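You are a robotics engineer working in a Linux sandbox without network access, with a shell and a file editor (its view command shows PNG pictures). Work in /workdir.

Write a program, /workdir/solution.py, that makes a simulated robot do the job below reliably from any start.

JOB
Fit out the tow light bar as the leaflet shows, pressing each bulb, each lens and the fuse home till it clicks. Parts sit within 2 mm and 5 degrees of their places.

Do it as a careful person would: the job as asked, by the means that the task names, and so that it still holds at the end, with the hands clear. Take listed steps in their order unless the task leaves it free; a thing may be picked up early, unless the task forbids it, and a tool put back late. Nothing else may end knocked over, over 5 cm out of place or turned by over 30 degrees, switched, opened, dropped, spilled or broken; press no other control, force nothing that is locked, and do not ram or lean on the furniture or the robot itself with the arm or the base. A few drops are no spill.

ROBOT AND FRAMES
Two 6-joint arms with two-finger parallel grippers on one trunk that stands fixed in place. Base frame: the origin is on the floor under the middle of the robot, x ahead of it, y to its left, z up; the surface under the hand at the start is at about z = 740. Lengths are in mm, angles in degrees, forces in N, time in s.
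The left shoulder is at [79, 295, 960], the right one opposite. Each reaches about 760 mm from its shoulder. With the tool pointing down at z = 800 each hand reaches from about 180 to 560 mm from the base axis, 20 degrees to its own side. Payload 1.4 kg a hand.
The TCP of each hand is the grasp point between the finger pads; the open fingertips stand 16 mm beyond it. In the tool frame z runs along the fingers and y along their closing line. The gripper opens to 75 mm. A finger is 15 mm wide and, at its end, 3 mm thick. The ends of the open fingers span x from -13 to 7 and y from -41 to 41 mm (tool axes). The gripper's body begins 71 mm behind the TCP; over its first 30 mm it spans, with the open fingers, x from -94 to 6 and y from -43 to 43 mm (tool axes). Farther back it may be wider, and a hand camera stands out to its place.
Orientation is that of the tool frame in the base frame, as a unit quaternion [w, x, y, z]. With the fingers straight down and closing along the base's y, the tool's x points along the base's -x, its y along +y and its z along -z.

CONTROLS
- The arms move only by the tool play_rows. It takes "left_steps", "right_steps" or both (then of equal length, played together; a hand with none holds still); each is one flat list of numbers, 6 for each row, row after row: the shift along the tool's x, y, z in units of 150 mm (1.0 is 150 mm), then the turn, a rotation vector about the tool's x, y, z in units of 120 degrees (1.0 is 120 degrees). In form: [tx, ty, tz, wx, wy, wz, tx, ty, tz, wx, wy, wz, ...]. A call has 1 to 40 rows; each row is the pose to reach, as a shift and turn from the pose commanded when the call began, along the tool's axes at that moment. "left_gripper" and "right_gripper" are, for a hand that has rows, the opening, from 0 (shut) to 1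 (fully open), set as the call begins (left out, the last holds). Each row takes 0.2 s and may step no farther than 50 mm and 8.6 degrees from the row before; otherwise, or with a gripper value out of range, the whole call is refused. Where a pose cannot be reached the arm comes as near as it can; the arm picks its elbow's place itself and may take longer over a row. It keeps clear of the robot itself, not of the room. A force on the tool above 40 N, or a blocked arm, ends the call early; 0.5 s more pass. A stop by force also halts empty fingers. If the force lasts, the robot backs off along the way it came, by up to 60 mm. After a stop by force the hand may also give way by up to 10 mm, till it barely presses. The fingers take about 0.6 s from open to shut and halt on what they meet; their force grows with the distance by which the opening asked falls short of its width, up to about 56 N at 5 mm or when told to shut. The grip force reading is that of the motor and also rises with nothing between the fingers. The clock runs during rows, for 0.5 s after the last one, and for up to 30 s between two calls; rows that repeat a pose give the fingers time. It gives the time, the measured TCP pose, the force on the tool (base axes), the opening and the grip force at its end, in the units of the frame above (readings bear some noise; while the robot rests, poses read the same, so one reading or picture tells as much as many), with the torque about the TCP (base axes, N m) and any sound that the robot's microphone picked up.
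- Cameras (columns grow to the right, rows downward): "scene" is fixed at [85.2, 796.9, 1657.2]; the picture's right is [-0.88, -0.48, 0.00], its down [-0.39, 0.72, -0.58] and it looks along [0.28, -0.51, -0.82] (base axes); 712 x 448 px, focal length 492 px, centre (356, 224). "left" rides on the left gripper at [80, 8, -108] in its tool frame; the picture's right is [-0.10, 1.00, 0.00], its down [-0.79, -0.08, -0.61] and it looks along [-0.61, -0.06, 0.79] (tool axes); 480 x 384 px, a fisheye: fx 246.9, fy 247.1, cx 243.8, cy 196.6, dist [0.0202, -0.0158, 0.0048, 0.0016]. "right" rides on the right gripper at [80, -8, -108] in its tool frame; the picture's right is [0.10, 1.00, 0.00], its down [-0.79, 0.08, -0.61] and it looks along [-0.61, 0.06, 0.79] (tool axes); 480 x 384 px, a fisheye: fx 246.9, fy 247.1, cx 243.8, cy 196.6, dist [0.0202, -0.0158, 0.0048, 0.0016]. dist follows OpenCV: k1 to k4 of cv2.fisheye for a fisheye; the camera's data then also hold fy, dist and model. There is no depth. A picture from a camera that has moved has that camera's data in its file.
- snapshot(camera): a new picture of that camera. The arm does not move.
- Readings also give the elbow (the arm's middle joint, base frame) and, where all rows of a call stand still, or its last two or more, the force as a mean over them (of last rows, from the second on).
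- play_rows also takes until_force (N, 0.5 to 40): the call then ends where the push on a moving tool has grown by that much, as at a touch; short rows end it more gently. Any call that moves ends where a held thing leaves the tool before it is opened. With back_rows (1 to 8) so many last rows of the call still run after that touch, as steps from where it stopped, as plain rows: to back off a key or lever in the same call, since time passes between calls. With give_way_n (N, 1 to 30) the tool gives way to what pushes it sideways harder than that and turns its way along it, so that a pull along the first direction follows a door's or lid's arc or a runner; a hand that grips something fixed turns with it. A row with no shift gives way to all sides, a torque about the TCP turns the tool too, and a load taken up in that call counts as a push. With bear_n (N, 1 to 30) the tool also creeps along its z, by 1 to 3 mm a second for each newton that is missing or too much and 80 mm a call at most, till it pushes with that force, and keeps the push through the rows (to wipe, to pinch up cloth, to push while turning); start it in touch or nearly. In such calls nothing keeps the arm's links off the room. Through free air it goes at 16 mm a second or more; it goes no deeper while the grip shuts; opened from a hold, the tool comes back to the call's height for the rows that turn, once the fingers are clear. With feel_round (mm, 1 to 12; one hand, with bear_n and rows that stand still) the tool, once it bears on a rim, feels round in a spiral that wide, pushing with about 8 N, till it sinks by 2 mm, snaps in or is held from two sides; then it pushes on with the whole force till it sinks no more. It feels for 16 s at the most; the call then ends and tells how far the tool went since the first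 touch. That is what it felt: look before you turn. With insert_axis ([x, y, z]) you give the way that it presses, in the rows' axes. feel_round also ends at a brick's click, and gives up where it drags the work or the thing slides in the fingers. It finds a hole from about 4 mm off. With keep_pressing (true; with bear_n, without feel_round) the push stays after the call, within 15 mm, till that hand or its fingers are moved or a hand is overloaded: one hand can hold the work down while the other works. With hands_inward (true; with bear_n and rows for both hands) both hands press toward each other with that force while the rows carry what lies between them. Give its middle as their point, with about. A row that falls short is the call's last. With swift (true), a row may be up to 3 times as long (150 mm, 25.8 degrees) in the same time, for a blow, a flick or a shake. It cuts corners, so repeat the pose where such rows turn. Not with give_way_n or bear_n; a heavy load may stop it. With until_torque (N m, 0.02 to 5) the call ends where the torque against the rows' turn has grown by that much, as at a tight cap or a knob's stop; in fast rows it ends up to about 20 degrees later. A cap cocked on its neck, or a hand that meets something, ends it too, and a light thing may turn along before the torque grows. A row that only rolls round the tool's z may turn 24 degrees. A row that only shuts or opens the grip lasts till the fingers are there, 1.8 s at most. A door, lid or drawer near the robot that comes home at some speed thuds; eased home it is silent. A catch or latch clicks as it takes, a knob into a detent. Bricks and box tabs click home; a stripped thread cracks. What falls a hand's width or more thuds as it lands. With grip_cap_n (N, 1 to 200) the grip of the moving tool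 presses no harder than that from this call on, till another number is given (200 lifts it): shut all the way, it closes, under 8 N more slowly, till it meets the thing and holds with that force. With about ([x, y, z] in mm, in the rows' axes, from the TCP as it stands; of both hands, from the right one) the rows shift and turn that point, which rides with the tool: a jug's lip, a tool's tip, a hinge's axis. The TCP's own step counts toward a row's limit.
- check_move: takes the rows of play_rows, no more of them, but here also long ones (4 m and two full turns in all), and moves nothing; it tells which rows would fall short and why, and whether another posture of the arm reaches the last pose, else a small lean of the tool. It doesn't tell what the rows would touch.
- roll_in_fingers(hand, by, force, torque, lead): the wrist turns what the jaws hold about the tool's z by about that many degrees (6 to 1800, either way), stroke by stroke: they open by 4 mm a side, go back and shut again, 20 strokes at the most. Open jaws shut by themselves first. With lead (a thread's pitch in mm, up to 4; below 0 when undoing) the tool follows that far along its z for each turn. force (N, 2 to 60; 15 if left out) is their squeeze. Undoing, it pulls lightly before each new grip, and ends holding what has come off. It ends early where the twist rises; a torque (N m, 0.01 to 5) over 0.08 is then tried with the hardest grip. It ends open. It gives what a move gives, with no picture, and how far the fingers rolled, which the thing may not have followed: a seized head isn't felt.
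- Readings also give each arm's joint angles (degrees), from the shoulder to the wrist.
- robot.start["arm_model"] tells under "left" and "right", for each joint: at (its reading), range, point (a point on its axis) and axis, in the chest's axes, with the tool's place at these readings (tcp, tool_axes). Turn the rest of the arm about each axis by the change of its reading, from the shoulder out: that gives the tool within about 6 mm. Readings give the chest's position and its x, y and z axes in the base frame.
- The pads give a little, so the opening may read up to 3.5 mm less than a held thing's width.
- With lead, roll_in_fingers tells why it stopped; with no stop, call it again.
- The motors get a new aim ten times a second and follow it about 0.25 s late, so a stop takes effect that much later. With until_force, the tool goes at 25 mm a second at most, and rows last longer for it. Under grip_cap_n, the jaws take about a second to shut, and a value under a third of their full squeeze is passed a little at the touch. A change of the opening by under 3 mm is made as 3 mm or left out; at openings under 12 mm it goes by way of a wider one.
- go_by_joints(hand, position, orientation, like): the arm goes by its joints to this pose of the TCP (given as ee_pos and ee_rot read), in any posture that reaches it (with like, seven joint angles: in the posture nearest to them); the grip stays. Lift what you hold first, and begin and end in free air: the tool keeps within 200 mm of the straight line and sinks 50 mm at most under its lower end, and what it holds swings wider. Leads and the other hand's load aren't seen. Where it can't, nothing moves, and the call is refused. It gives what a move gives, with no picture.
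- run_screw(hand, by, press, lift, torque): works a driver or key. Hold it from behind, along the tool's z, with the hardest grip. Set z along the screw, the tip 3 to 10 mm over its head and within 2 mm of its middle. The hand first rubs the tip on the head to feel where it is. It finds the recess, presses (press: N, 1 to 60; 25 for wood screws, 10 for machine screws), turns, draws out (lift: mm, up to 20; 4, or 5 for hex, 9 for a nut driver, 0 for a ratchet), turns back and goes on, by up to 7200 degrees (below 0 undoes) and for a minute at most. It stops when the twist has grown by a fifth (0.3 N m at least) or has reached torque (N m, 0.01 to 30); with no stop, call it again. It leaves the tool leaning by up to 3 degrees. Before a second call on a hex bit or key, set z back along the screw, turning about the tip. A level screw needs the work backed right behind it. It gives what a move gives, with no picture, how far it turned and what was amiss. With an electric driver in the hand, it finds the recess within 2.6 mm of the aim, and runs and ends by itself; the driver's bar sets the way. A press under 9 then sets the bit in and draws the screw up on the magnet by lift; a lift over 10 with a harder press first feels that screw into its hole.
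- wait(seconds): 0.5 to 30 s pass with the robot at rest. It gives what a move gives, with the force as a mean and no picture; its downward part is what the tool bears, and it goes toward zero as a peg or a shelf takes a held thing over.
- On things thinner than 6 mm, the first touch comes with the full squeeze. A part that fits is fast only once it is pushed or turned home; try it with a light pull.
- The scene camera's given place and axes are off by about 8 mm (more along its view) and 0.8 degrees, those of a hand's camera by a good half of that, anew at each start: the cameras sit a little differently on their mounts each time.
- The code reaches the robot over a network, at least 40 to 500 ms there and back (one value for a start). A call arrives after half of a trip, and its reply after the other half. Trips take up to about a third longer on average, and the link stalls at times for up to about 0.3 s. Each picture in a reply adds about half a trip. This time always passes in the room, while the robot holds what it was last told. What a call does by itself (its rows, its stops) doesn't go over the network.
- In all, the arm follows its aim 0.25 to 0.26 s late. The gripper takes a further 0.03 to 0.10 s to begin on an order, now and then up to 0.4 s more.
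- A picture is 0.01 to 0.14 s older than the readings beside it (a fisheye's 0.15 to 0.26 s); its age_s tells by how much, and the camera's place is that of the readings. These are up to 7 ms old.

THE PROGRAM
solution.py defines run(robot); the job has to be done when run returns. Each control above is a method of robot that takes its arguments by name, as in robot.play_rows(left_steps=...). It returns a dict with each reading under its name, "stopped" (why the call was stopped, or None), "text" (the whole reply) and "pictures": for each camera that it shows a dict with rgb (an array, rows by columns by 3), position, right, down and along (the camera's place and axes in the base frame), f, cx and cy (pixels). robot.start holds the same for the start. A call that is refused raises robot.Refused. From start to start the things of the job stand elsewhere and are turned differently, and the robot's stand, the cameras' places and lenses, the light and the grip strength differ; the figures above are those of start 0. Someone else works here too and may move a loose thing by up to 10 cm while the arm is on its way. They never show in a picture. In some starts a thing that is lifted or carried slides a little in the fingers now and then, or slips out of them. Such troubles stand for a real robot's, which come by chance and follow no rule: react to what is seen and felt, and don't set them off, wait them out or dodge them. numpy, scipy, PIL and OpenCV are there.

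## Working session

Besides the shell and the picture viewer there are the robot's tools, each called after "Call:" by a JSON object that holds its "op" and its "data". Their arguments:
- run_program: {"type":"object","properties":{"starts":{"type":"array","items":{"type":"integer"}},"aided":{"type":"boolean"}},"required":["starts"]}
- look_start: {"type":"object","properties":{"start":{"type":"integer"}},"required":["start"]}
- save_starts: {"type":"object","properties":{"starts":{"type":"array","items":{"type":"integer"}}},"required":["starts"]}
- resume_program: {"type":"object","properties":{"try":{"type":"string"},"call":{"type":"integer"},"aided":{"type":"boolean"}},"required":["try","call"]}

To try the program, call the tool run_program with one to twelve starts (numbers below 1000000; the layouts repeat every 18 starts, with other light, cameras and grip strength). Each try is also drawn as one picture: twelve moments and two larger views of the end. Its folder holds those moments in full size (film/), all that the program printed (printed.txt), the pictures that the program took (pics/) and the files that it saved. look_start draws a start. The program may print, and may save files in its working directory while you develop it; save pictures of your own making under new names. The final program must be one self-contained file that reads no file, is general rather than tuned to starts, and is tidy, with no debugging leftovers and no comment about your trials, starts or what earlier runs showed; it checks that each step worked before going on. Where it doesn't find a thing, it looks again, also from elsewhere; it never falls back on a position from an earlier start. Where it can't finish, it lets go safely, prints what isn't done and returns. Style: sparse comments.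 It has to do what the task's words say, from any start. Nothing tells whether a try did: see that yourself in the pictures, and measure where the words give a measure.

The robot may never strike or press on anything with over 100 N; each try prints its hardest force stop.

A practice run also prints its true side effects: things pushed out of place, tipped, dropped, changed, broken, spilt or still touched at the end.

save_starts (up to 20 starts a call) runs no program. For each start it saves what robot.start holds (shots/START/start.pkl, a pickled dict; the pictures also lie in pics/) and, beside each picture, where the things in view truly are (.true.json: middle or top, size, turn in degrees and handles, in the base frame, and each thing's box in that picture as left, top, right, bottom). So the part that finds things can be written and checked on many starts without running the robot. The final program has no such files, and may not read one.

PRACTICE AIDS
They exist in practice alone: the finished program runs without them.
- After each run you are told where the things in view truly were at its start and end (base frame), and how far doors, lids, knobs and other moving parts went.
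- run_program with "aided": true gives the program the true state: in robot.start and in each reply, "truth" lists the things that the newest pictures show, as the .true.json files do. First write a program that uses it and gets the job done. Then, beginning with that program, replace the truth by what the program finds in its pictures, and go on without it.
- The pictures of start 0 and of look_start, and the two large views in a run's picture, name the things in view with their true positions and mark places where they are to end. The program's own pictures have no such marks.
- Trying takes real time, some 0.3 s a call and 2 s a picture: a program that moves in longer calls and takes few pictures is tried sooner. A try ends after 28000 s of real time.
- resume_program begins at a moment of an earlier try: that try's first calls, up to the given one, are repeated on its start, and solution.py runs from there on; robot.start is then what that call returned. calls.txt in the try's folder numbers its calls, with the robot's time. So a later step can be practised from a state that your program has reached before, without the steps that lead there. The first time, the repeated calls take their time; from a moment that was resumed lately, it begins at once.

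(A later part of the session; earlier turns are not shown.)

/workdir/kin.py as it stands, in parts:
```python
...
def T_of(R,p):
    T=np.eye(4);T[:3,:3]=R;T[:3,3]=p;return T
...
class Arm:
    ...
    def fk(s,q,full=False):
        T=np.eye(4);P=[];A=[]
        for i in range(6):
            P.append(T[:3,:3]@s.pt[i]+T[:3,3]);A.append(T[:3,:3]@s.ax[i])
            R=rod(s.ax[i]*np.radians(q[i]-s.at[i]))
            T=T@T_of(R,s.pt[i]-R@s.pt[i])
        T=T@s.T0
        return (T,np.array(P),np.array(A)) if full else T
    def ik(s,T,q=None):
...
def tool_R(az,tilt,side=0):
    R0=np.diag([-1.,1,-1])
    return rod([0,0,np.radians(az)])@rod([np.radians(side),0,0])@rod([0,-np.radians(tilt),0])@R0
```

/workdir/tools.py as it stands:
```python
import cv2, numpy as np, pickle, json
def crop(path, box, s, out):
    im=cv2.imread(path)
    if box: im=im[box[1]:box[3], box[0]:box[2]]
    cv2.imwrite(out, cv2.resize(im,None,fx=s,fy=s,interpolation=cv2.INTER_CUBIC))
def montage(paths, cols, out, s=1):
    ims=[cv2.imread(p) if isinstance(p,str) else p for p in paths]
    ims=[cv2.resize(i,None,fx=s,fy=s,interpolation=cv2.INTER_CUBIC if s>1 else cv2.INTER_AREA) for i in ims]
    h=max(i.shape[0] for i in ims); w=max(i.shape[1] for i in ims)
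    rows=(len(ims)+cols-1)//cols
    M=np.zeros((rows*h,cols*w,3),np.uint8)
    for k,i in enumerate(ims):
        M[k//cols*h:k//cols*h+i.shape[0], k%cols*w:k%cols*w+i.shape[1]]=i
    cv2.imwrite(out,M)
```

Call:
{"op": "run_program", "data": {"starts": [0], "aided": true}}

```text
start 0: the program ran to its end; ended at 11 s after 17 calls; force stops 0; side effects: none; picture: runs/004_start0/film.png
truly, at the start (base frame, mm): reflector cup middle [312.0, 411.0, 748.0], turned 3.0 degrees; reflector cup middle [544.0, 541.0, 748.0], turned 148.0 degrees; reflector cup middle [641.0, -21.0, 748.0], turned -170.0 degrees; reflector cup middle [731.0, 508.0, 748.0], turned 50.0 degrees; reflector cup middle [675.0, -232.0, 748.0], turned 155.0 degrees; push-in bulb middle [497.0, 237.0, 751.0], turned 118.0 degrees; amber beehive lens middle [506.0, -215.0, 768.0], turned -60.0 degrees; push-in bulb middle [491.0, 407.0, 754.0], turned 76.0 degrees; red beehive lens middle [314.0, 627.0, 768.0], turned 15.0 degrees; push-in bulb middle [482.0, 36.0, 751.0], turned 126.0 degrees; white beehive lens middle [608.0, -320.0, 768.0], turned 53.0 degrees; push-in bulb middle [259.0, 33.0, 751.0], turned -168.0 degrees; red beehive lens middle [234.0, -112.0, 768.0], turned 120.0 degrees; push-in bulb middle [494.0, 116.0, 751.0], turned 76.0 degrees; amber beehive lens middle [343.0, 235.0, 768.0], turned -100.0 degrees; green fuse middle [349.0, 10.0, 744.0], turned 22.0 degrees
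truly, at the end (base frame, mm): reflector cup middle [312.0, 411.0, 748.0], turned 3.0 degrees; reflector cup middle [544.0, 541.0, 748.0], turned 148.0 degrees; reflector cup middle [641.0, -21.0, 748.0], turned -170.0 degrees; reflector cup middle [731.0, 508.0, 748.0], turned 50.0 degrees; reflector cup middle [675.0, -232.0, 748.0], turned 155.0 degrees; push-in bulb middle [497.0, 237.0, 751.0], turned 118.0 degrees; amber beehive lens middle [506.0, -215.0, 768.0], turned -60.0 degrees; push-in bulb middle [491.0, 407.0, 754.0], turned 76.0 degrees; red beehive lens middle [314.0, 627.0, 768.0], turned 15.0 degrees; push-in bulb middle [482.0, 36.0, 751.0], turned 126.0 degrees; white beehive lens middle [608.0, -320.0, 768.0], turned 53.0 degrees; push-in bulb middle [259.0, 33.0, 751.0], turned -168.0 degrees; red beehive lens middle [234.0, -112.0, 768.0], turned 120.0 degrees; push-in bulb middle [494.0, 116.0, 751.0], turned 76.0 degrees; amber beehive lens middle [343.0, 235.0, 768.0], turned -100.0 degrees; green fuse middle [349.0, 10.0, 744.0], turned 22.0 degrees
se from here)', 'left hand would fall short': 'row 2 (row 2: the arm is stretched; short by 184.0 mm and 0.0 degrees; no clear posture reaches the last pose from here)', 'truth': [{'name': 'reflector cup', 'centre': [312.0, 411.0, 748.0], 'size': [43.0, 43.0, 17.0], 'yaw': 3.0, 'tilt': 0, 'foot_top_z': [740.0, 757.0]}, {'name': 'reflector cup', 'centre': [544.0, 541.0, 748.0], 'size': [43.0, 43.0, 17.0], 'yaw': 148.0, 'tilt': 0, 'foot_top_z': [740.0, 757.0]}, {'name': 'reflector cup', 'centre': [641.0, -21.0, 748.0], 'size': [43.0, 43.0, 17.0], 'yaw': -170.0, 'tilt': 0, 'foot_top_z': [740.0, 757.0]}, {'name': 'reflector cup', 'centre': [731.0, 508.0, 748.0], 'size': [43.0, 43.0, 17.0], 'yaw':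 50.0, 'tilt': 0, 'foot_top_z': [740.0, 757.0]}, {'name': 'reflector cup', 'centre': [675.0, -232.0, 748.0], 'size': [43.0, 43.0, 17.0], 'yaw': 155.0, 'tilt': 0, 'foot_top_z': [740.0, 757.0]}, {'name': 'push-in bulb', 'centre': [497.0, 237.0, 751.0], 'size': [25.0, 25.0, 46.0], 'yaw': 118.0, 'tilt': 79, 'foot_top_z': [733.0, 769.0]}, {'name': 'amber beehive lens', 'centre': [506.0, -215.0, 768.0], 'size': [51.0, 51.0, 57.0], 'yaw': -60.0, 'tilt': 0, 'foot_top_z': [740.0, 797.0]}, {'name': 'push-in bulb', 'centre': [491.0, 407.0, 754.0], 'size': [25.0, 25.0, 46.0], 'yaw': 76.0, 'tilt': 101, 'foot_top_z': [734.0, 775.0]}, {'name': 'red beehive lens', 'centre': [314.0, 627.0, 768.0], 'size': [51.0, 51.0, 57.0], 'yaw': 15.0, 'tilt': 0, 'foot_top_z': [740.0, 797.0]}, {'name': 'push-in bulb', 'centre': [482.0, 36.0, 751.0], 'size': [25.0, 25.0, 46.0], 'yaw': 126.0, 'tilt': 79, 'foot_top_z': [735.0, 768.0]}, {'name': 'white beehive lens', 'centre': [608.0, -320.0, 768.0], 'size': [51.0, 51.0, 57.0], 'yaw': 53.0, 'tilt': 0, 'foot_top_z': [740.0, 797.0]}, {'name': 'push-in bulb', 'centre': [259.0, 33.0, 751.0], 'size': [25.0, 25.0, 46.0], 'yaw': -168.0, 'tilt': 79, 'foot_top_z': [733.0, 769.0]}, {'name': 'red beehive lens', 'centre': [234.0, -112.0, 768.0], 'size': [51.0, 51.0, 57.0], 'yaw': 120.0, 'tilt': 0, 'foot_top_z': [740.0, 797.0]}, {'name': 'push-in bulb', 'centre': [494.0, 116.0, 751.0], 'size': [25.0, 25.0, 46.0], 'yaw': 76.0, 'tilt': 79, 'foot_top_z': [735.0, 768.0]}, {'name': 'amber beehive lens', 'centre': [343.0, 235.0, 768.0], 'size': [51.0, 51.0, 57.0], 'yaw': -100.0, 'tilt': 0, 'foot_top_z': [740.0, 797.0]}, {'name': 'green fuse', 'centre': [349.0, 10.0, 744.0], 'size': [29.0, 9.0, 34.0], 'yaw': 22.0, 'tilt': 90, 'foot_top_z': [740.0, 749.0]}], 'pictures': {}}
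```

```bash
cd /workdir; ls runs/004_start0 runs/004_start0/*/; grep -v '^right_\|^chest' runs/004_start0/printed.txt | cut -c1-250 | tail -n +14; cat runs/004_start0/calls.txt | cut -c1-200; python3 -c "
from tools import *
import glob
montage(sorted(glob.glob('runs/004_start0/pics/*left.png'))[-7:][:6],3,'v/b.png',1.35)
"
```

```text
runs/004_start0:
calls.txt
film
film.png
log.pkl
pics
printed.txt
solution.py

runs/004_start0/film/:
00_0s.png
01_0s.png
02_4s.png
03_4s.png
04_4s.png
05_4s.png
06_10s.png
07_10s.png
08_10s.png
09_10s.png
10_11s.png
11_11s.png

runs/004_start0/pics/:
000_left.json
000_left.png
000_right.json
000_right.png
000_scene.json
000_scene.png
002_left.json
002_left.png
004_left.json
004_left.png
006_left.json
006_left.png
007_scene.json
007_scene.png
009_left.json
009_left.png
011_left.json
011_left.png
013_left.json
013_left.png
016_left.json
016_left.png
taken
dict_keys(['stopped', 'text', 'taken', 'truth', 'pictures'])
move 4 0.9073741436004639 target [640. 180. 900.] err [-6.1  1.6 -6.3] [ 0.28  1.22 -0.09] []
snap 0.937140941619873
move 2 0.7832231521606445 target [620. 180. 880.] err [13.1  1.3 17.5] [-2.46 -8.64 -0.1 ] []
snap 0.9689514636993408
snap 0.7094743251800537
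move 3 0.7716467380523682 target [520. 200. 900.] err [14.1  1.2  3.8] [-2.85 -9.34  0.01] []
snap 0.8750982284545898
move 3 0.6634795665740967 target [480. 200. 900.] err [37.5  2.2  0.5] [ -6.15 -22.43   0.08] []
snap 0.8482193946838379
move 6 1.1584925651550293 target [540. 200. 830.] err [58.3 -5.7 26. ] [ -5.89 -21.69  -0.05] []
snap 0.8740019798278809
t: 8.6
left_ee_pos: [598.3, 194.3, 856.0]
left_ee_rot: [0.359, 0.122, 0.924, -0.048]
left_ft_force: [1.8, -0.5, -0.2]
left_torque: [-0.01, 0.0, 0.0]
left_grip_width: 75.0
left_grasp_force: 0.0
left_joint angles: [10.4, 39.5, 0.0, 87.9, 10.2, 86.9, -3.3]
left_elbow: [245.0, 265.8, 1164.0]
left joints allow a turn about the tool's z of: [110.0, -120.0]
move 1 0.860670804977417 target [540. 200. 830.] err [58.1 -5.8 25.7] [ -5.92 -21.94  -0.06] []
snap 0.9944581985473633
t: 10.0
left_ee_pos: [598.1, 194.2, 855.7]
left_ee_rot: [0.361, 0.122, 0.923, -0.048]
left_ft_force: [0.3, 0.5, -0.2]
left_mean force: [-0.1, 0.11, -0.21]
left_torque: [-0.01, 0.03, -0.01]
left_grip_width: 0.0
left_grasp_force: 40.5
left_joint angles: [10.4, 39.3, 0.0, 88.3, 9.7, 86.8, -3.3]
left_elbow: [243.9, 265.9, 1163.8]
left joints allow a turn about the tool's z of: [110.0, -120.0]
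t: 11.2
left_ee_pos: [598.1, 194.2, 855.7]
left_ee_rot: [0.361, 0.122, 0.923, -0.048]
left_ft_force: [0.2, -0.2, 0.3]
left_mean force: [0.2, -0.04, -0.05]
left_torque: [-0.02, 0.01, 0.03]
left_grip_width: 0.0
left_grasp_force: 40.5
left_joint angles: [10.4, 39.3, 0.0, 88.3, 9.7, 86.8, -3.3]
left_elbow: [243.9, 265.9, 1163.8]
{'stopped': None, 'text': 'left hand would fall short: row 2 (row 2: the arm is stretched; short by 184.0 mm and 0.0 degrees; no clear posture reaches the last pose from here)', 'left hand would fall short': 'row 2 (row 2: the arm is stretched; short
1 2.0 s play_rows
2 2.0 s snapshot
3 3.4 s play_rows
4 3.5 s snapshot
5 4.3 s play_rows
6 4.3 s snapshot
7 4.5 s snapshot
8 5.6 s play_rows
9 5.7 s snapshot
10 6.7 s play_rows
11 6.8 s snapshot
12 8.6 s play_rows
13 8.6 s snapshot
14 10.0 s play_rows
15 10.1 s snapshot
16 11.2 s wait
17 11.2 s check_move
```

View /workdir/v/b.png

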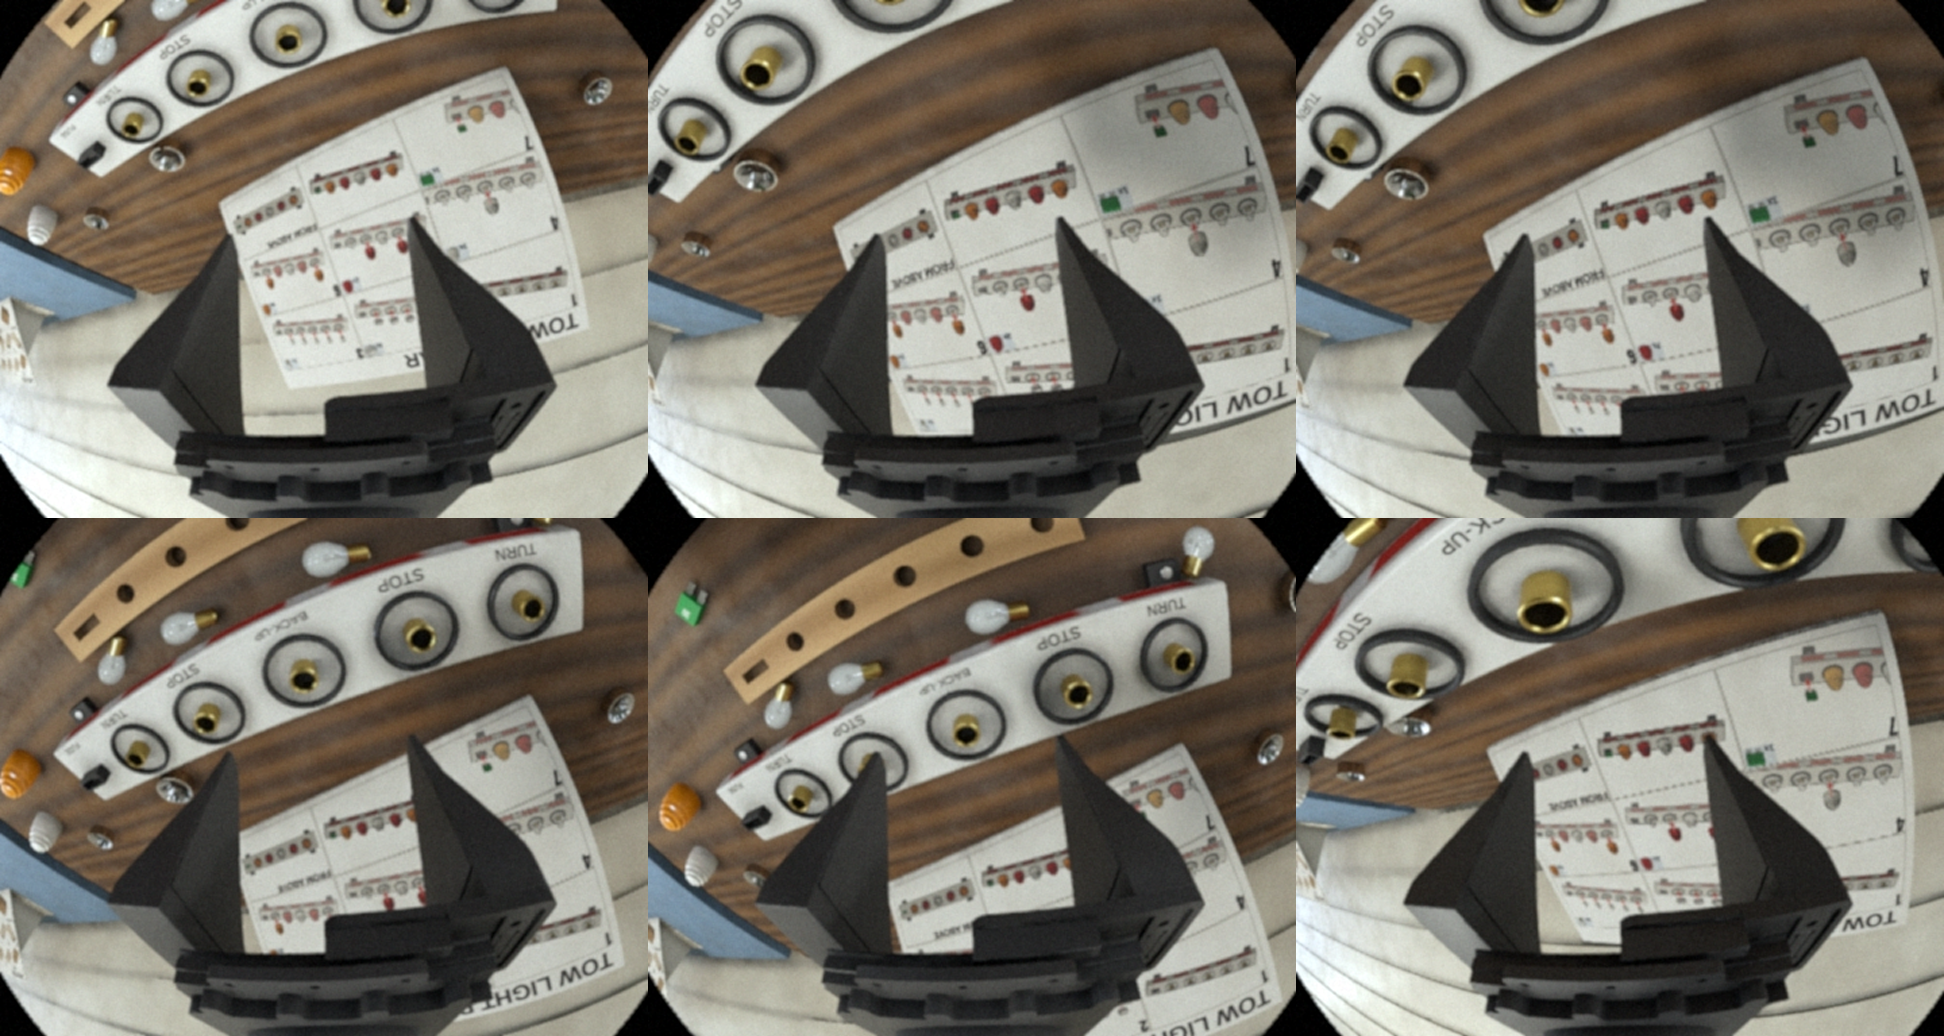

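```bash
cd /workdir; cat > cam.py <<'EOF'
import numpy as np, cv2
from kin import *
class Cam:
    def __init__(s,p,T=None):
        s.rgb=p['rgb'];s.f=np.array([p['f'],p.get('fy',p['f'])]);s.c=np.array([p['cx'],p['cy']])
        s.k=np.array(p['dist']) if p.get('model')=='fisheye' else None
        R=Rot.from_matrix(np.array([p['right'],p['down'],p['along']]).T).as_matrix()
        s.T=T_of(R,p['position']) if T is None else T
    def px(s,X):
        X=np.asarray(X,float)
        if s.k is None: return X[...,:2]/np.maximum(X[...,2:],1e-6)*s.f+s.c
        r=np.hypot(X[...,0],X[...,1])+1e-9;t=np.arctan2(r,X[...,2]);t2=t*t;k=s.k
        d=t*(1+t2*(k[0]+t2*(k[1]+t2*(k[2]+t2*k[3]))))
        return X[...,:2]*(d/r)[...,None]*s.f+s.c
    def proj(s,P,T=None):
        T=s.T if T is None else T
        return s.px((np.asarray(P,float)-T[:3,3])@T[:3,:3])
    def ray_c(s,uv):
        m=(np.asarray(uv,float)-s.c)/s.f
        if s.k is None:
            v=np.concatenate([m,np.ones_like(m[...,:1])],-1);return v/np.linalg.norm(v,axis=-1,keepdims=True)
        d=np.linalg.norm(m,axis=-1)+1e-9;t=d.copy();k=s.k
        for _ in range(6):
            t2=t*t;t=d/(1+t2*(k[0]+t2*(k[1]+t2*(k[2]+t2*k[3]))))
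        return np.concatenate([m*(np.sin(t)/d)[...,None],np.cos(t)[...,None]],-1)
    def ray(s,uv): return s.ray_c(uv)@s.T[:3,:3].T
    def hit(s,uv,z):
        d=s.ray(uv);return s.T[:3,3]+d*((z-s.T[2,3])/d[...,2])[...,None]
    def top(s,z,x0=100,x1=850,y0=-800,y1=800,res=1.):
        X,Y=np.meshgrid(np.arange(x1,x0,-res),np.arange(y1,y0,-res),indexing='ij')
        uv=s.proj(np.stack([X,Y,np.full_like(X,z)],-1)).astype(np.float32)
        return cv2.remap(s.rgb,uv[...,0],uv[...,1],cv2.INTER_CUBIC)
EOF
python3 -c "
from tools import *
from cam import *
ims=[]
for i in (0,3,8,16):
  s=pickle.load(open(f'shots/{i}/start.pkl','rb'))
  for c in ('scene','left' if i<10 else 'right'):
    im=Cam(s['pictures'][c]).top(770,res=1.7)[...,::-1].copy()
    for x in range(100,851,100): cv2.line(im,(0,int((850-x)/1.7)),(2000,int((850-x)/1.7)),(0,255,255),1)
    for y in range(-800,801,200): cv2.line(im,(int((800-y)/1.7),0),(int((800-y)/1.7),2000),(0,255,255) if y else (255,255,0),1)
    ims.append(im)
montage(ims,2,'v/b.png',1)
s=pickle.load(open('shots/0/start.pkl','rb'))
for h in ('left','right'):
    w,x,y,z=s[h+'_ee_rot'];T=T_of(Rot.from_quat([x,y,z,w]).as_matrix(),s[h+'_ee_pos'])
    a=Arm(s['arm_model'][h])
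    print(np.round(np.linalg.inv(a.T0)@Cam(s['pictures'][h]).T,4))
"
```

```text
[[-9.680000e-02 -7.879000e-01 -6.081000e-01  7.966620e+01]
 [ 9.953000e-01 -7.690000e-02 -5.880000e-02  8.160700e+00]
 [-5.000000e-04 -6.109000e-01  7.917000e-01 -1.084176e+02]
 [ 0.000000e+00  0.000000e+00  0.000000e+00  1.000000e+00]]
[[ 9.840000e-02 -7.877000e-01 -6.081000e-01  7.918410e+01]
 [ 9.951000e-01  7.730000e-02  6.090000e-02 -7.615200e+00]
 [-9.000000e-04 -6.112000e-01  7.915000e-01 -1.084833e+02]
 [ 0.000000e+00  0.000000e+00  0.000000e+00  1.000000e+00]]
```

View /workdir/v/b.png

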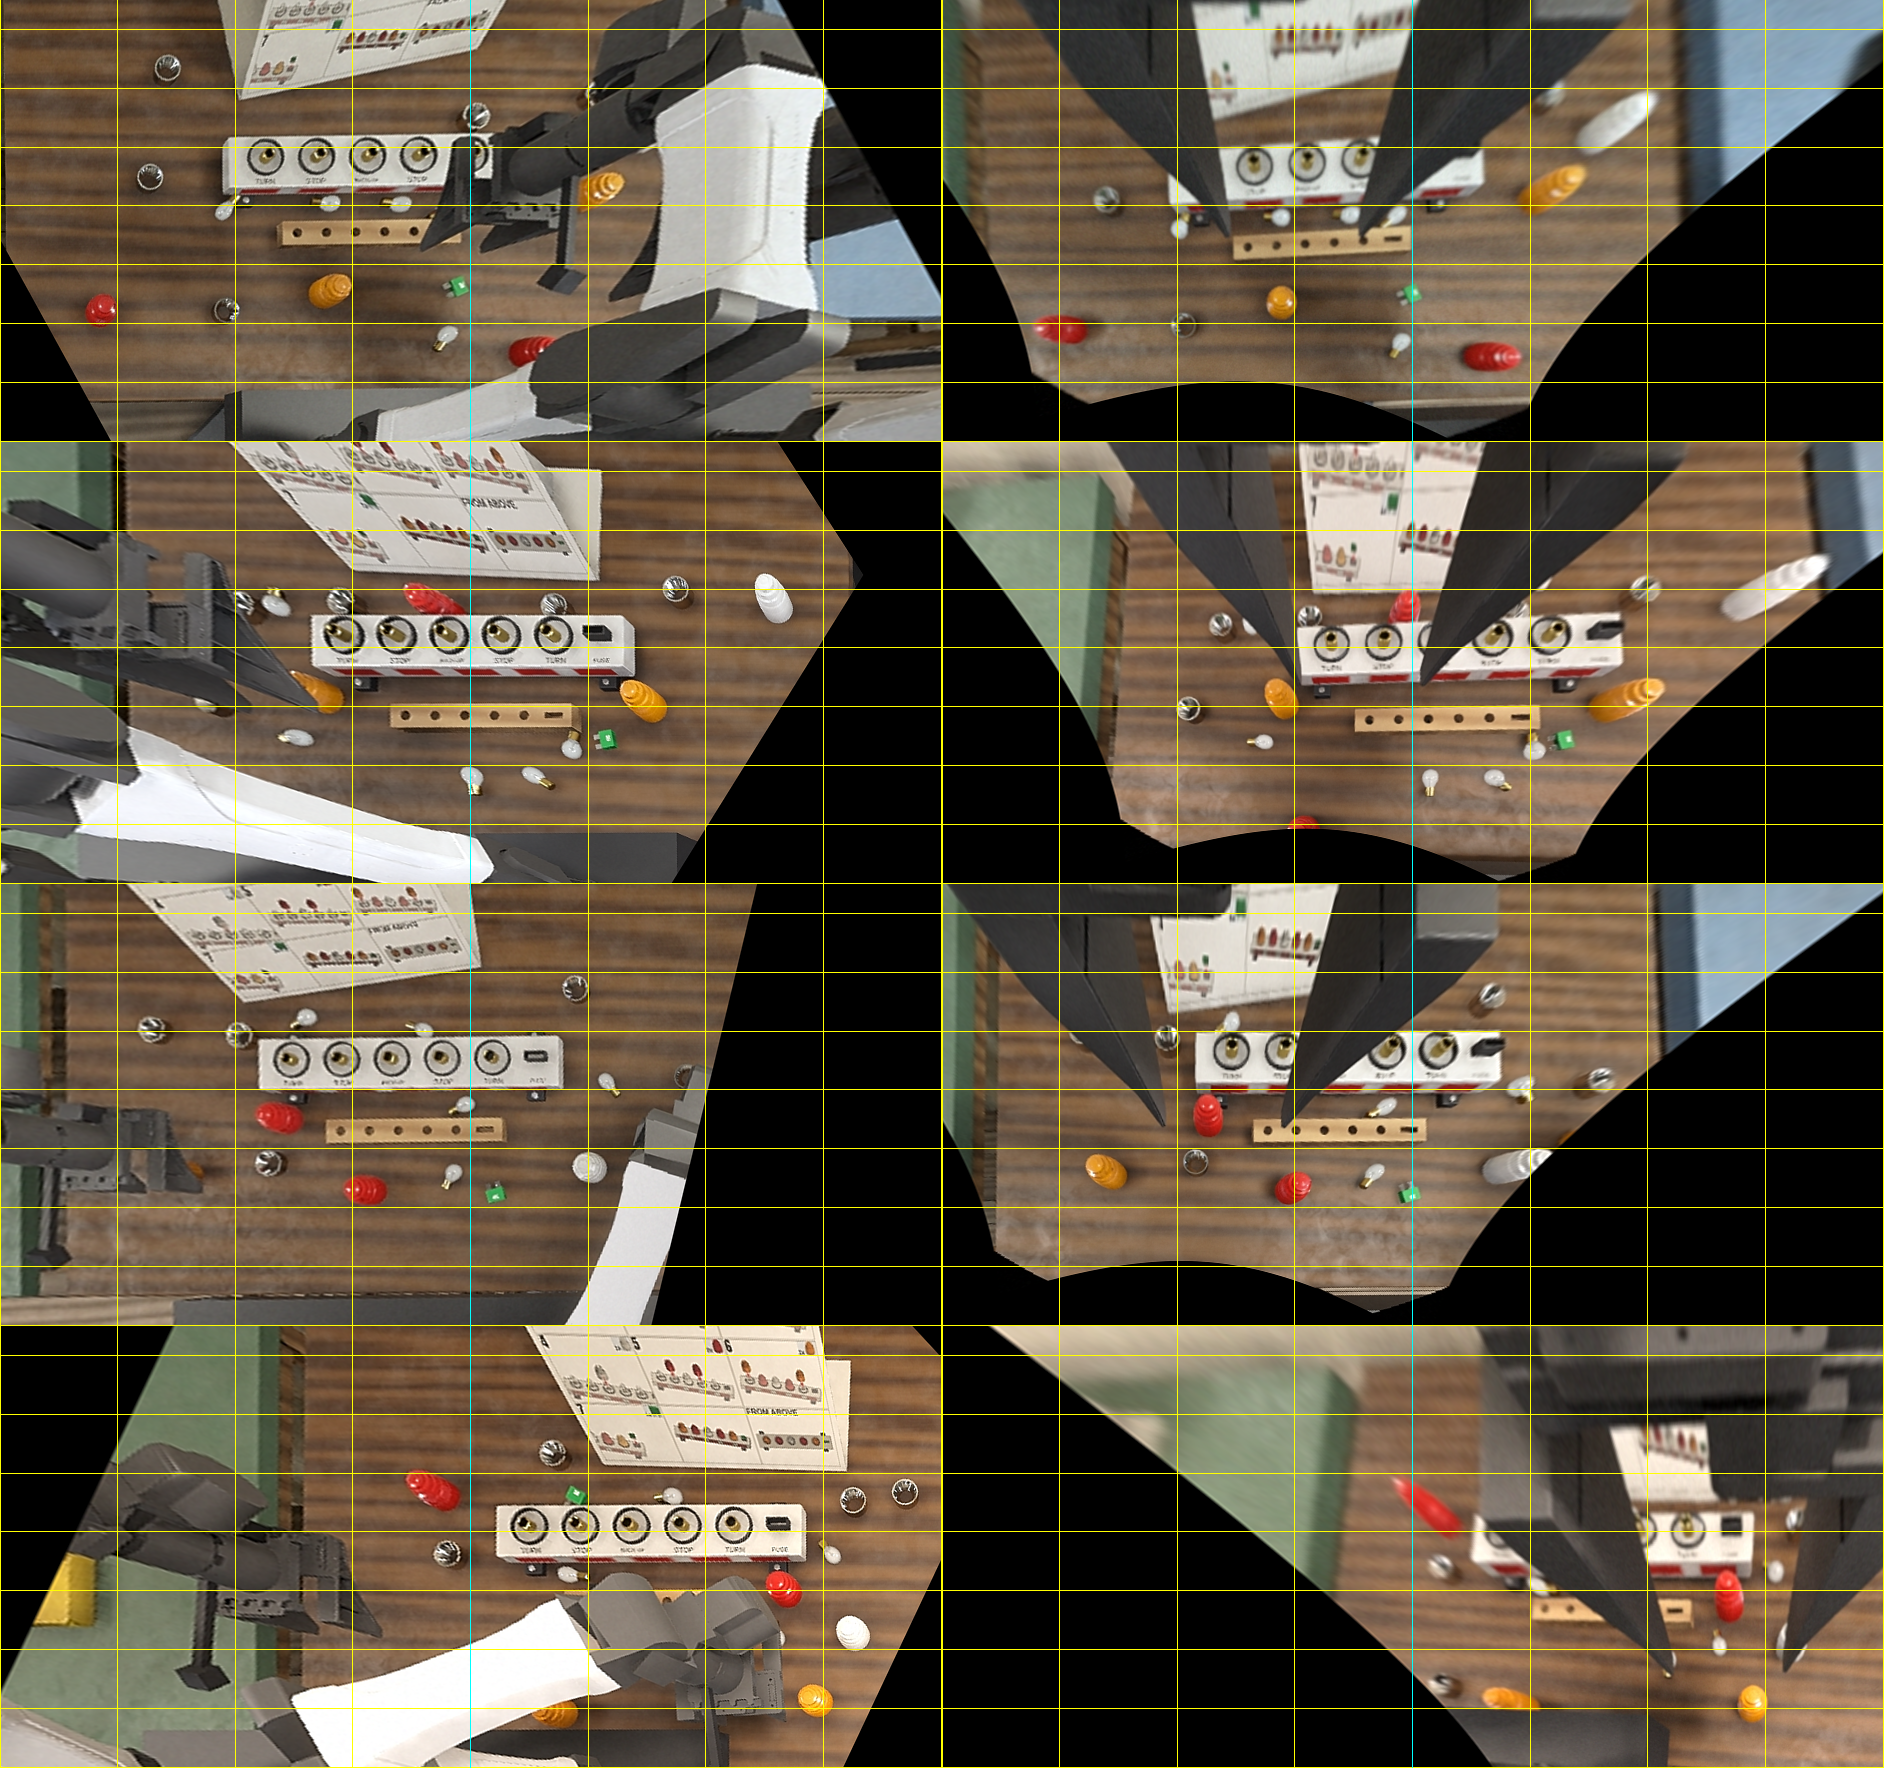

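Call:
{"op": "save_starts", "data": {"starts": [18,36]}}

```text
shots/18: start.pkl, pics/000_scene.true.json, pics/000_right.true.json, pics/000_left.true.json
shots/36: start.pkl, pics/000_scene.true.json, pics/000_right.true.json, pics/000_left.true.json
```

```bash
cd /workdir; python3 -c "
import json,pickle
from cam import *
for i in (0,18,36):
    s=pickle.load(open(f'shots/{i}/start.pkl','rb'))
    print(s['left_ee_pos'],s['right_ee_pos'],s['pictures']['scene']['position'],[t['centre'][:2]+[t['yaw']] for t in json.load(open(f'shots/{i}/pics/000_scene.true.json'))['things']][:8])
    for h in ('left','right'):
        a=Arm(s['arm_model'][h]);D=np.linalg.inv(a.T0)@Cam(s['pictures'][h]).T
        print(np.round(D[:3,3],1),np.round(Rot.from_matrix(D[:3,:3]).as_rotvec(degrees=True),2))
"
cat > head.py <<'EOF'
import pickle, time
def pose(r,h):
    w,x,y,z=r[h+'_ee_rot']
    return T_of(Rot.from_quat([x,y,z,w]).as_matrix(),r[h+'_ee_pos'])
class X:
    def __init__(s,robot):
        s.robot=robot;s.r=robot.start;s.arm={h:Arm(robot.start['arm_model'][h]) for h in ('left','right')}
        s.cmd={h:s.arm[h].T0.copy() for h in s.arm};s.log=[('start',robot.start)]
    def q(s,h): return np.array(s.r[h+'_joint angles'])[J]
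    def T(s,h): return s.arm[h].fk(s.q(h))
    def move(s,h,T,step=30,hold=1,**kw):
        q,e=s.arm[h].ik(T,s.q(h))
        if e>1 or q[2]<30: print('unreachable',T[:3,3],e,q);return None
        D=np.linalg.inv(s.cmd[h])@T
        v=Rot.from_matrix(D[:3,:3]).as_rotvec(degrees=True);t=D[:3,3]
        n=int(max(np.linalg.norm(t)/step,np.linalg.norm(v)/7))+1
        rows=[x for k in list(range(1,n+1))+[n]*hold for x in np.r_[t*k/n/150,v*k/n/120]]
        s.r=r=s.robot.play_rows(**{h+'_steps':[float(x) for x in rows]},**kw)
        s.cmd[h]=T
        r.pop('truth',None)
        s.log.append(('move',h,T,q,r))
        M=pose(r,h)
        print(h,n,np.round(T[:3,3],1),'err',np.round(M[:3,3]-T[:3,3],1),np.round(s.q(h)-q,2),r[h+'_ft_force'],r['stopped'])
        return r
    def snap(s,c):
        r=s.robot.snapshot(camera=c);s.log.append(('snap',c,r,s.r));return r
    def at(s,h,p,tilt,head=0,side=0):
        az=np.degrees(np.arctan2(p[1]-(300 if h=='left' else -300),p[0]-60))
        return T_of(tool_R(az+head,tilt,side),p)
    def save(s): pickle.dump(s.log,open('log.pkl','wb'))
EOF
cat kin.py head.py > solution.py; cat >> solution.py <<'EOF'
def run(robot):
    x=X(robot);rng=np.random.default_rng(1)
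    for h,sg in (('left',1),('right',-1)):
        o='right' if h=='left' else 'left'
        x.move(o,x.at(o,[250,-sg*480,1000],0))
        n=0
        while n<22:
            p=np.array([rng.uniform(330,560),sg*rng.uniform(-100,260),rng.uniform(850,1000)])
            T=x.at(h,p,rng.uniform(-25,40),rng.uniform(-45,45),rng.uniform(-20,20))
            q,e=x.arm[h].ik(T,x.q(h))
            if e>1 or q[2]<45 or abs(q[3])>82: continue
            if x.move(h,T): x.snap(h);n+=1
        x.move(h,x.at(h,[480,sg*120,850],25));x.snap(h)
        T=x.cmd[h].copy()
        for d in ([1,0,0],)*4+([-1,0,0],)*4+([0,1,0],)*4+([0,-1,0],)*4+([0,0,1],)*3+([0,0,-1],)*3:
            T=T.copy();T[:3,3]+=d;x.move(h,T,hold=0)
        x.snap(h);x.snap('scene')
        x.move(h,x.at(h,[400,sg*200,980],0))
    x.save()
EOF
```

```text
[325.3, 225.7, 1007.6] [267.9, -48.1, 977.9] [  85.2  796.9 1657.2] [[312.0, 411.0, 3.0], [544.0, 541.0, 148.0], [641.0, -21.0, -170.0], [731.0, 508.0, 50.0], [675.0, -232.0, 155.0], [497.0, 237.0, 118.0], [506.0, -215.0, -60.0], [491.0, 407.0, 76.0]]
[  79.7    8.2 -108.4] [-28.41 -31.26  91.76]
[  79.2   -7.6 -108.5] [-30.56 -27.61  81.08]
[218.2, 507.3, 977.9] [293.6, -409.8, 974.4] [ 180.  -673.3 2041.8] [[312.0, 411.0, 3.0], [544.0, 541.0, 148.0], [641.0, -21.0, -170.0], [731.0, 508.0, 50.0], [675.0, -232.0, 155.0], [497.0, 237.0, 118.0], [506.0, -215.0, -60.0], [491.0, 407.0, 76.0]]
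[  80.     7.9 -108.4] [-28.53 -31.37  91.7 ]
[  79.8   -7.1 -108.5] [-30.63 -27.72  81.01]
[296.3, 261.3, 1015.9] [266.2, -58.9, 977.7] [ 211.  -641.3 2028.8] [[312.0, 411.0, 3.0], [544.0, 541.0, 148.0], [641.0, -21.0, -170.0], [731.0, 508.0, 50.0], [675.0, -232.0, 155.0], [497.0, 237.0, 118.0], [506.0, -215.0, -60.0], [491.0, 407.0, 76.0]]
[  79.6    7.7 -108.5] [-28.36 -31.3   91.9 ]
[  80.5   -8.2 -108.6] [-30.52 -27.62  81.22]
```

Call:
{"op": "run_program", "data": {"starts": [3,6], "aided": true}}

```text
start 3: the program ran to its end; ended at 171 s after 144 calls; force stops 0; side effects: none; picture: runs/006_start3/film.png
truly, at the start (base frame, mm): reflector cup middle [422.0, 424.0, 748.0], turned -14.0 degrees; reflector cup middle [583.0, 368.0, 748.0], turned -35.0 degrees; reflector cup middle [581.0, -160.0, 748.0], turned 175.0 degrees; reflector cup middle [589.0, 199.0, 748.0], turned -44.0 degrees; reflector cup middle [610.0, -367.0, 748.0], turned -135.0 degrees; push-in bulb middle [592.0, 315.0, 751.0], turned 85.0 degrees; amber beehive lens middle [416.0, -314.0, 768.0], turned 61.0 degrees; push-in bulb middle [359.0, 287.0, 751.0], turned 128.0 degrees; red beehive lens middle [200.0, 203.0, 768.0], turned 90.0 degrees; push-in bulb middle [284.0, -14.0, 751.0], turned -179.0 degrees; white beehive lens middle [590.0, -535.0, 768.0], turned 160.0 degrees; push-in bulb middle [346.0, -185.0, 751.0], turned -2.0 degrees; red beehive lens middle [574.0, 32.0, 768.0], turned 65.0 degrees; push-in bulb middle [288.0, -126.0, 751.0], turned -125.0 degrees; amber beehive lens middle [433.0, 246.0, 768.0], turned 137.0 degrees; green fuse middle [357.0, -234.0, 744.0], turned 11.0 degrees
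truly, at the end (base frame, mm): reflector cup middle [422.0, 424.0, 748.0], turned -14.0 degrees; reflector cup middle [583.0, 368.0, 748.0], turned -35.0 degrees; reflector cup middle [581.0, -160.0, 748.0], turned 175.0 degrees; reflector cup middle [589.0, 199.0, 748.0], turned -44.0 degrees; reflector cup middle [610.0, -367.0, 748.0], turned -135.0 degrees; push-in bulb middle [592.0, 315.0, 751.0], turned 85.0 degrees; amber beehive lens middle [416.0, -314.0, 768.0], turned 61.0 degrees; push-in bulb middle [359.0, 287.0, 751.0], turned 128.0 degrees; red beehive lens middle [200.0, 203.0, 768.0], turned 90.0 degrees; push-in bulb middle [284.0, -14.0, 751.0], turned -179.0 degrees; white beehive lens middle [590.0, -535.0, 768.0], turned 160.0 degrees; push-in bulb middle [346.0, -185.0, 751.0], turned -2.0 degrees; red beehive lens middle [574.0, 32.0, 768.0], turned 65.0 degrees; push-in bulb middle [288.0, -126.0, 751.0], turned -125.0 degrees; amber beehive lens middle [433.0, 246.0, 768.0], turned 137.0 degrees; green fuse middle [357.0, -234.0, 744.0], turned 11.0 degrees
81. -120.  850.] err [-1.  -0.6  0.3] [-0.05 -0.23  0.4  -0.05 -0.18 -0.05] [-0.6, -0.1, 0.4] None
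right 1 [ 482. -120.  850.] err [-1.9 -0.9  0.5] [-0.09 -0.42  0.7  -0.17 -0.26 -0.1 ] [-0.3, 0.0, 0.6] None
right 1 [ 483. -120.  850.] err [-0.8  0.2  1.3] [-0.04 -0.4   0.29 -0.18 -0.24 -0.05] [0.0, -0.9, 0.6] None
right 1 [ 484. -120.  850.] err [-1.6 -0.1  1.3] [ 0.01 -0.6   0.7  -0.3  -0.21 -0.  ] [0.0, 0.0, -0.9] None
right 1 [ 483. -120.  850.] err [-0.6 -0.1  1.3] [-0.04 -0.41  0.4  -0.19 -0.24 -0.05] [-1.1, -0.5, -0.5] None
right 1 [ 482. -120.  850.] err [0.3 0.  1.4] [-0.09 -0.22  0.1  -0.07 -0.26 -0.1 ] [-0.4, 1.0, 0.2] None
right 1 [ 481. -120.  850.] err [0.3 0.  0.2] [-0.04 -0.04  0.01 -0.06 -0.28 -0.15] [-0.5, -0.7, -0.2] None
right 1 [ 480. -120.  850.] err [-0.1 -0.4 -1.2] [-0.1   0.15  0.11 -0.15 -0.3  -0.19] [1.2, 0.7, -0.8] None
right 1 [ 480. -119.  850.] err [-0.3 -1.  -1.3] [-0.12  0.07  0.23 -0.19 -0.25 -0.31] [-0.1, -0.4, 0.2] None
right 1 [ 480. -118.  850.] err [-0.4 -1.7 -1.4] [-0.24 -0.01  0.35 -0.24 -0.31 -0.42] [0.0, -0.3, -0.5] None
right 1 [ 480. -117.  850.] err [-0.5 -1.  -0.8] [-0.17 -0.09  0.28 -0.19 -0.36 -0.33] [-0.5, -0.2, -0.5] None
right 1 [ 480. -116.  850.] err [ 0.2 -0.8 -0.2] [-0.19 -0.07  0.22 -0.24 -0.31 -0.34] [-0.9, 0.4, -0.7] None
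right 1 [ 480. -117.  850.] err [ 0.4 -0.5  0.1] [-0.17 -0.09  0.19 -0.19 -0.36 -0.33] [1.1, 0.3, 0.7] None
right 1 [ 480. -118.  850.] err [ 0.5  0.2 -0.3] [-0.14  0.09  0.06 -0.14 -0.31 -0.22] [0.0, 0.2, 0.7] None
right 1 [ 480. -119.  850.] err [0.4 0.5 0. ] [-0.02  0.07 -0.07 -0.1  -0.25 -0.11] [0.0, 0.2, 0.4] None
right 1 [ 480. -120.  850.] err [ 0.6  0.9 -0.4] [ 0.    0.25 -0.2  -0.05 -0.2  -0.1 ] [-0.5, 0.4, 0.3] None
right 1 [ 480. -120.  851.] err [-0.6  0.2 -2. ] [ 0.    0.13  0.21 -0.24 -0.2  -0.1 ] [0.8, 0.9, -0.8] None
right 1 [ 480. -120.  852.] err [-0.7  0.1 -3. ] [ 0.    0.32  0.22 -0.33 -0.2  -0.1 ] [-1.5, -1.0, 0.4] None
right 1 [ 480. -120.  853.] err [-0.8  0.4 -3.7] [ 0.    0.41  0.33 -0.42 -0.2   0.  ] [-0.2, -0.6, -1.0] None
right 1 [ 480. -120.  852.] err [ 0.1  1.1 -1.8] [ 0.1   0.32  0.02 -0.23 -0.2   0.  ] [-0.1, -0.3, -0.2] None
right 1 [ 480. -120.  851.] err [ 0.1  1.1 -0.7] [ 0.1   0.23 -0.09 -0.04 -0.2   0.  ] [-0.3, -0.1, -0.5] None
right 1 [ 480. -120.  850.] err [-0.5  0.5 -0.9] [ 0.    0.15  0.11 -0.15 -0.2   0.  ] [0.1, 0.3, 0.3] None
right 6 [ 400. -200.  980.] err [-2.7  1.9  0.6] [ 0.31 -0.55  0.66 -0.2  -0.11  0.31] [-0.3, 0.0, 0.1] None

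start 6: the program ran to its end; ended at 181 s after 144 calls; force stops 0; side effects: none; picture: runs/006_start6/film.png
truly, at the start (base frame, mm): reflector cup middle [314.0, 269.0, 748.0], turned -140.0 degrees; reflector cup middle [602.0, 434.0, 748.0], turned 167.0 degrees; reflector cup middle [563.0, -367.0, 748.0], turned -9.0 degrees; reflector cup middle [464.0, 410.0, 748.0], turned 28.0 degrees; reflector cup middle [626.0, -280.0, 748.0], turned -21.0 degrees; push-in bulb middle [307.0, 50.0, 751.0], turned 121.0 degrees; amber beehive lens middle [342.0, -186.0, 768.0], turned 171.0 degrees; push-in bulb middle [353.0, 84.0, 751.0], turned 178.0 degrees; red beehive lens middle [523.0, 259.0, 768.0], turned 21.0 degrees; push-in bulb middle [313.0, -31.0, 751.0], turned 47.0 degrees; white beehive lens middle [299.0, -272.0, 768.0], turned 162.0 degrees; push-in bulb middle [302.0, 203.0, 751.0], turned 117.0 degrees; red beehive lens middle [657.0, -456.0, 768.0], turned -63.0 degrees; push-in bulb middle [629.0, -1.0, 751.0], turned 33.0 degrees; amber beehive lens middle [614.0, 246.0, 768.0], turned -67.0 degrees; green fuse middle [367.0, -90.0, 744.0], turned 140.0 degrees
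truly, at the end (base frame, mm): reflector cup middle [314.0, 269.0, 748.0], turned -140.0 degrees; reflector cup middle [602.0, 434.0, 748.0], turned 167.0 degrees; reflector cup middle [563.0, -367.0, 748.0], turned -9.0 degrees; reflector cup middle [464.0, 410.0, 748.0], turned 28.0 degrees; reflector cup middle [626.0, -280.0, 748.0], turned -21.0 degrees; push-in bulb middle [307.0, 50.0, 751.0], turned 121.0 degrees; amber beehive lens middle [342.0, -186.0, 768.0], turned 171.0 degrees; push-in bulb middle [353.0, 84.0, 751.0], turned 178.0 degrees; red beehive lens middle [523.0, 259.0, 768.0], turned 21.0 degrees; push-in bulb middle [313.0, -31.0, 751.0], turned 47.0 degrees; white beehive lens middle [299.0, -272.0, 768.0], turned 162.0 degrees; push-in bulb middle [302.0, 203.0, 751.0], turned 117.0 degrees; red beehive lens middle [657.0, -456.0, 768.0], turned -63.0 degrees; push-in bulb middle [629.0, -1.0, 751.0], turned 33.0 degrees; amber beehive lens middle [614.0, 246.0, 768.0], turned -67.0 degrees; green fuse middle [367.0, -90.0, 744.0], turned 140.0 degrees
81. -120.  850.] err [-1.1  0.9  0.7] [ 0.15 -0.24  0.19  0.05  0.13  0.35] [-0.6, -0.4, 0.7] None
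right 1 [ 482. -120.  850.] err [-0.7  0.5  1.5] [ 0.11 -0.32  0.18 -0.06  0.15  0.29] [-2.0, -0.2, -0.1] None
right 1 [ 483. -120.  850.] err [-0.4  1.   1. ] [ 0.16 -0.21  0.09 -0.17  0.18  0.34] [-0.3, 0.4, -0.2] None
right 1 [ 484. -120.  850.] err [-1.1  0.7  1.2] [ 0.11 -0.4   0.39 -0.29  0.2   0.29] [-0.1, 0.5, -0.3] None
right 1 [ 483. -120.  850.] err [-0.1  0.7  1.2] [ 0.06 -0.21  0.09 -0.18  0.18  0.24] [-0.8, 0.8, -0.8] None
right 1 [ 482. -120.  850.] err [0.7 0.9 1.4] [ 0.11 -0.03 -0.21 -0.07  0.15  0.19] [0.7, -0.1, -1.1] None
right 1 [ 481. -120.  850.] err [1.7 0.8 1.2] [ 0.05  0.16 -0.51  0.05  0.13  0.15] [-0.2, 0.3, 0.2] None
right 1 [ 480. -120.  850.] err [ 0.5  0.3 -0.9] [ 0.    0.24 -0.31  0.16  0.11  0.1 ] [0.4, 0.4, -0.4] None
right 1 [ 480. -119.  850.] err [-0.1  0.7 -0.8] [ 0.08  0.17 -0.18  0.11  0.16  0.09] [1.8, 0.5, 0.0] None
right 1 [ 480. -118.  850.] err [ 0.  -0.6 -1.1] [-0.04  0.18 -0.05  0.06  0.01 -0.02] [0.6, -0.2, 0.2] None
right 1 [ 480. -117.  850.] err [-0.1 -1.3 -1.1] [-0.17  0.1   0.08  0.02 -0.05 -0.13] [-0.4, -0.2, -0.3] None
right 1 [ 480. -116.  850.] err [-0.4 -1.5 -1. ] [-0.19  0.02  0.21 -0.03 -0.1  -0.15] [-0.4, -0.1, 0.1] None
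right 1 [ 480. -117.  850.] err [ 0.3 -1.7 -0.6] [-0.27  0.1   0.08  0.02 -0.05 -0.14] [1.1, 0.3, 0.1] None
right 1 [ 480. -118.  850.] err [ 0.  -0.2 -0.7] [-0.04  0.19 -0.05  0.06  0.01  0.08] [-0.4, 1.2, -0.1] None
right 1 [ 480. -119.  850.] err [-0.2  0.1 -1.1] [ 0.08  0.26 -0.08  0.11  0.06  0.09] [0.7, 0.0, -0.1] None
right 1 [ 480. -120.  850.] err [-0.6  0.5 -2.2] [ 0.1   0.25 -0.01 -0.04  0.11  0.2 ] [1.0, -0.2, 0.6] None
right 1 [ 480. -120.  851.] err [-0.8  0.5 -3.3] [ 0.1   0.43  0.09 -0.13  0.11  0.2 ] [-0.6, 0.1, 0.8] None
right 1 [ 480. -120.  852.] err [-1.4  0.7 -3.3] [ 0.1   0.32  0.2  -0.22  0.11  0.2 ] [1.3, 0.2, 0.2] None
right 1 [ 480. -120.  853.] err [-1.4  0.3 -3.7] [ 0.1   0.3   0.31 -0.31  0.11  0.2 ] [-0.5, 1.1, 0.1] None
right 1 [ 480. -120.  852.] err [-1.4  0.3 -2.8] [ 0.1   0.22  0.21 -0.12  0.11  0.2 ] [0.7, -0.1, 0.1] None
right 1 [ 480. -120.  851.] err [-1.1  0.3 -2. ] [ 0.1   0.23  0.1  -0.03  0.11  0.2 ] [-0.9, 0.2, 0.7] None
right 1 [ 480. -120.  850.] err [-1.   0.1 -0.9] [ 0.1   0.15 -0.01  0.16  0.11  0.2 ] [-0.3, 0.0, 0.5] None
right 6 [ 400. -200.  980.] err [-0.2  1.8  0.5] [ 0.21  0.14 -0.32  0.18 -0.19  0.2 ] [-1.5, -1.0, -1.5] None
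```

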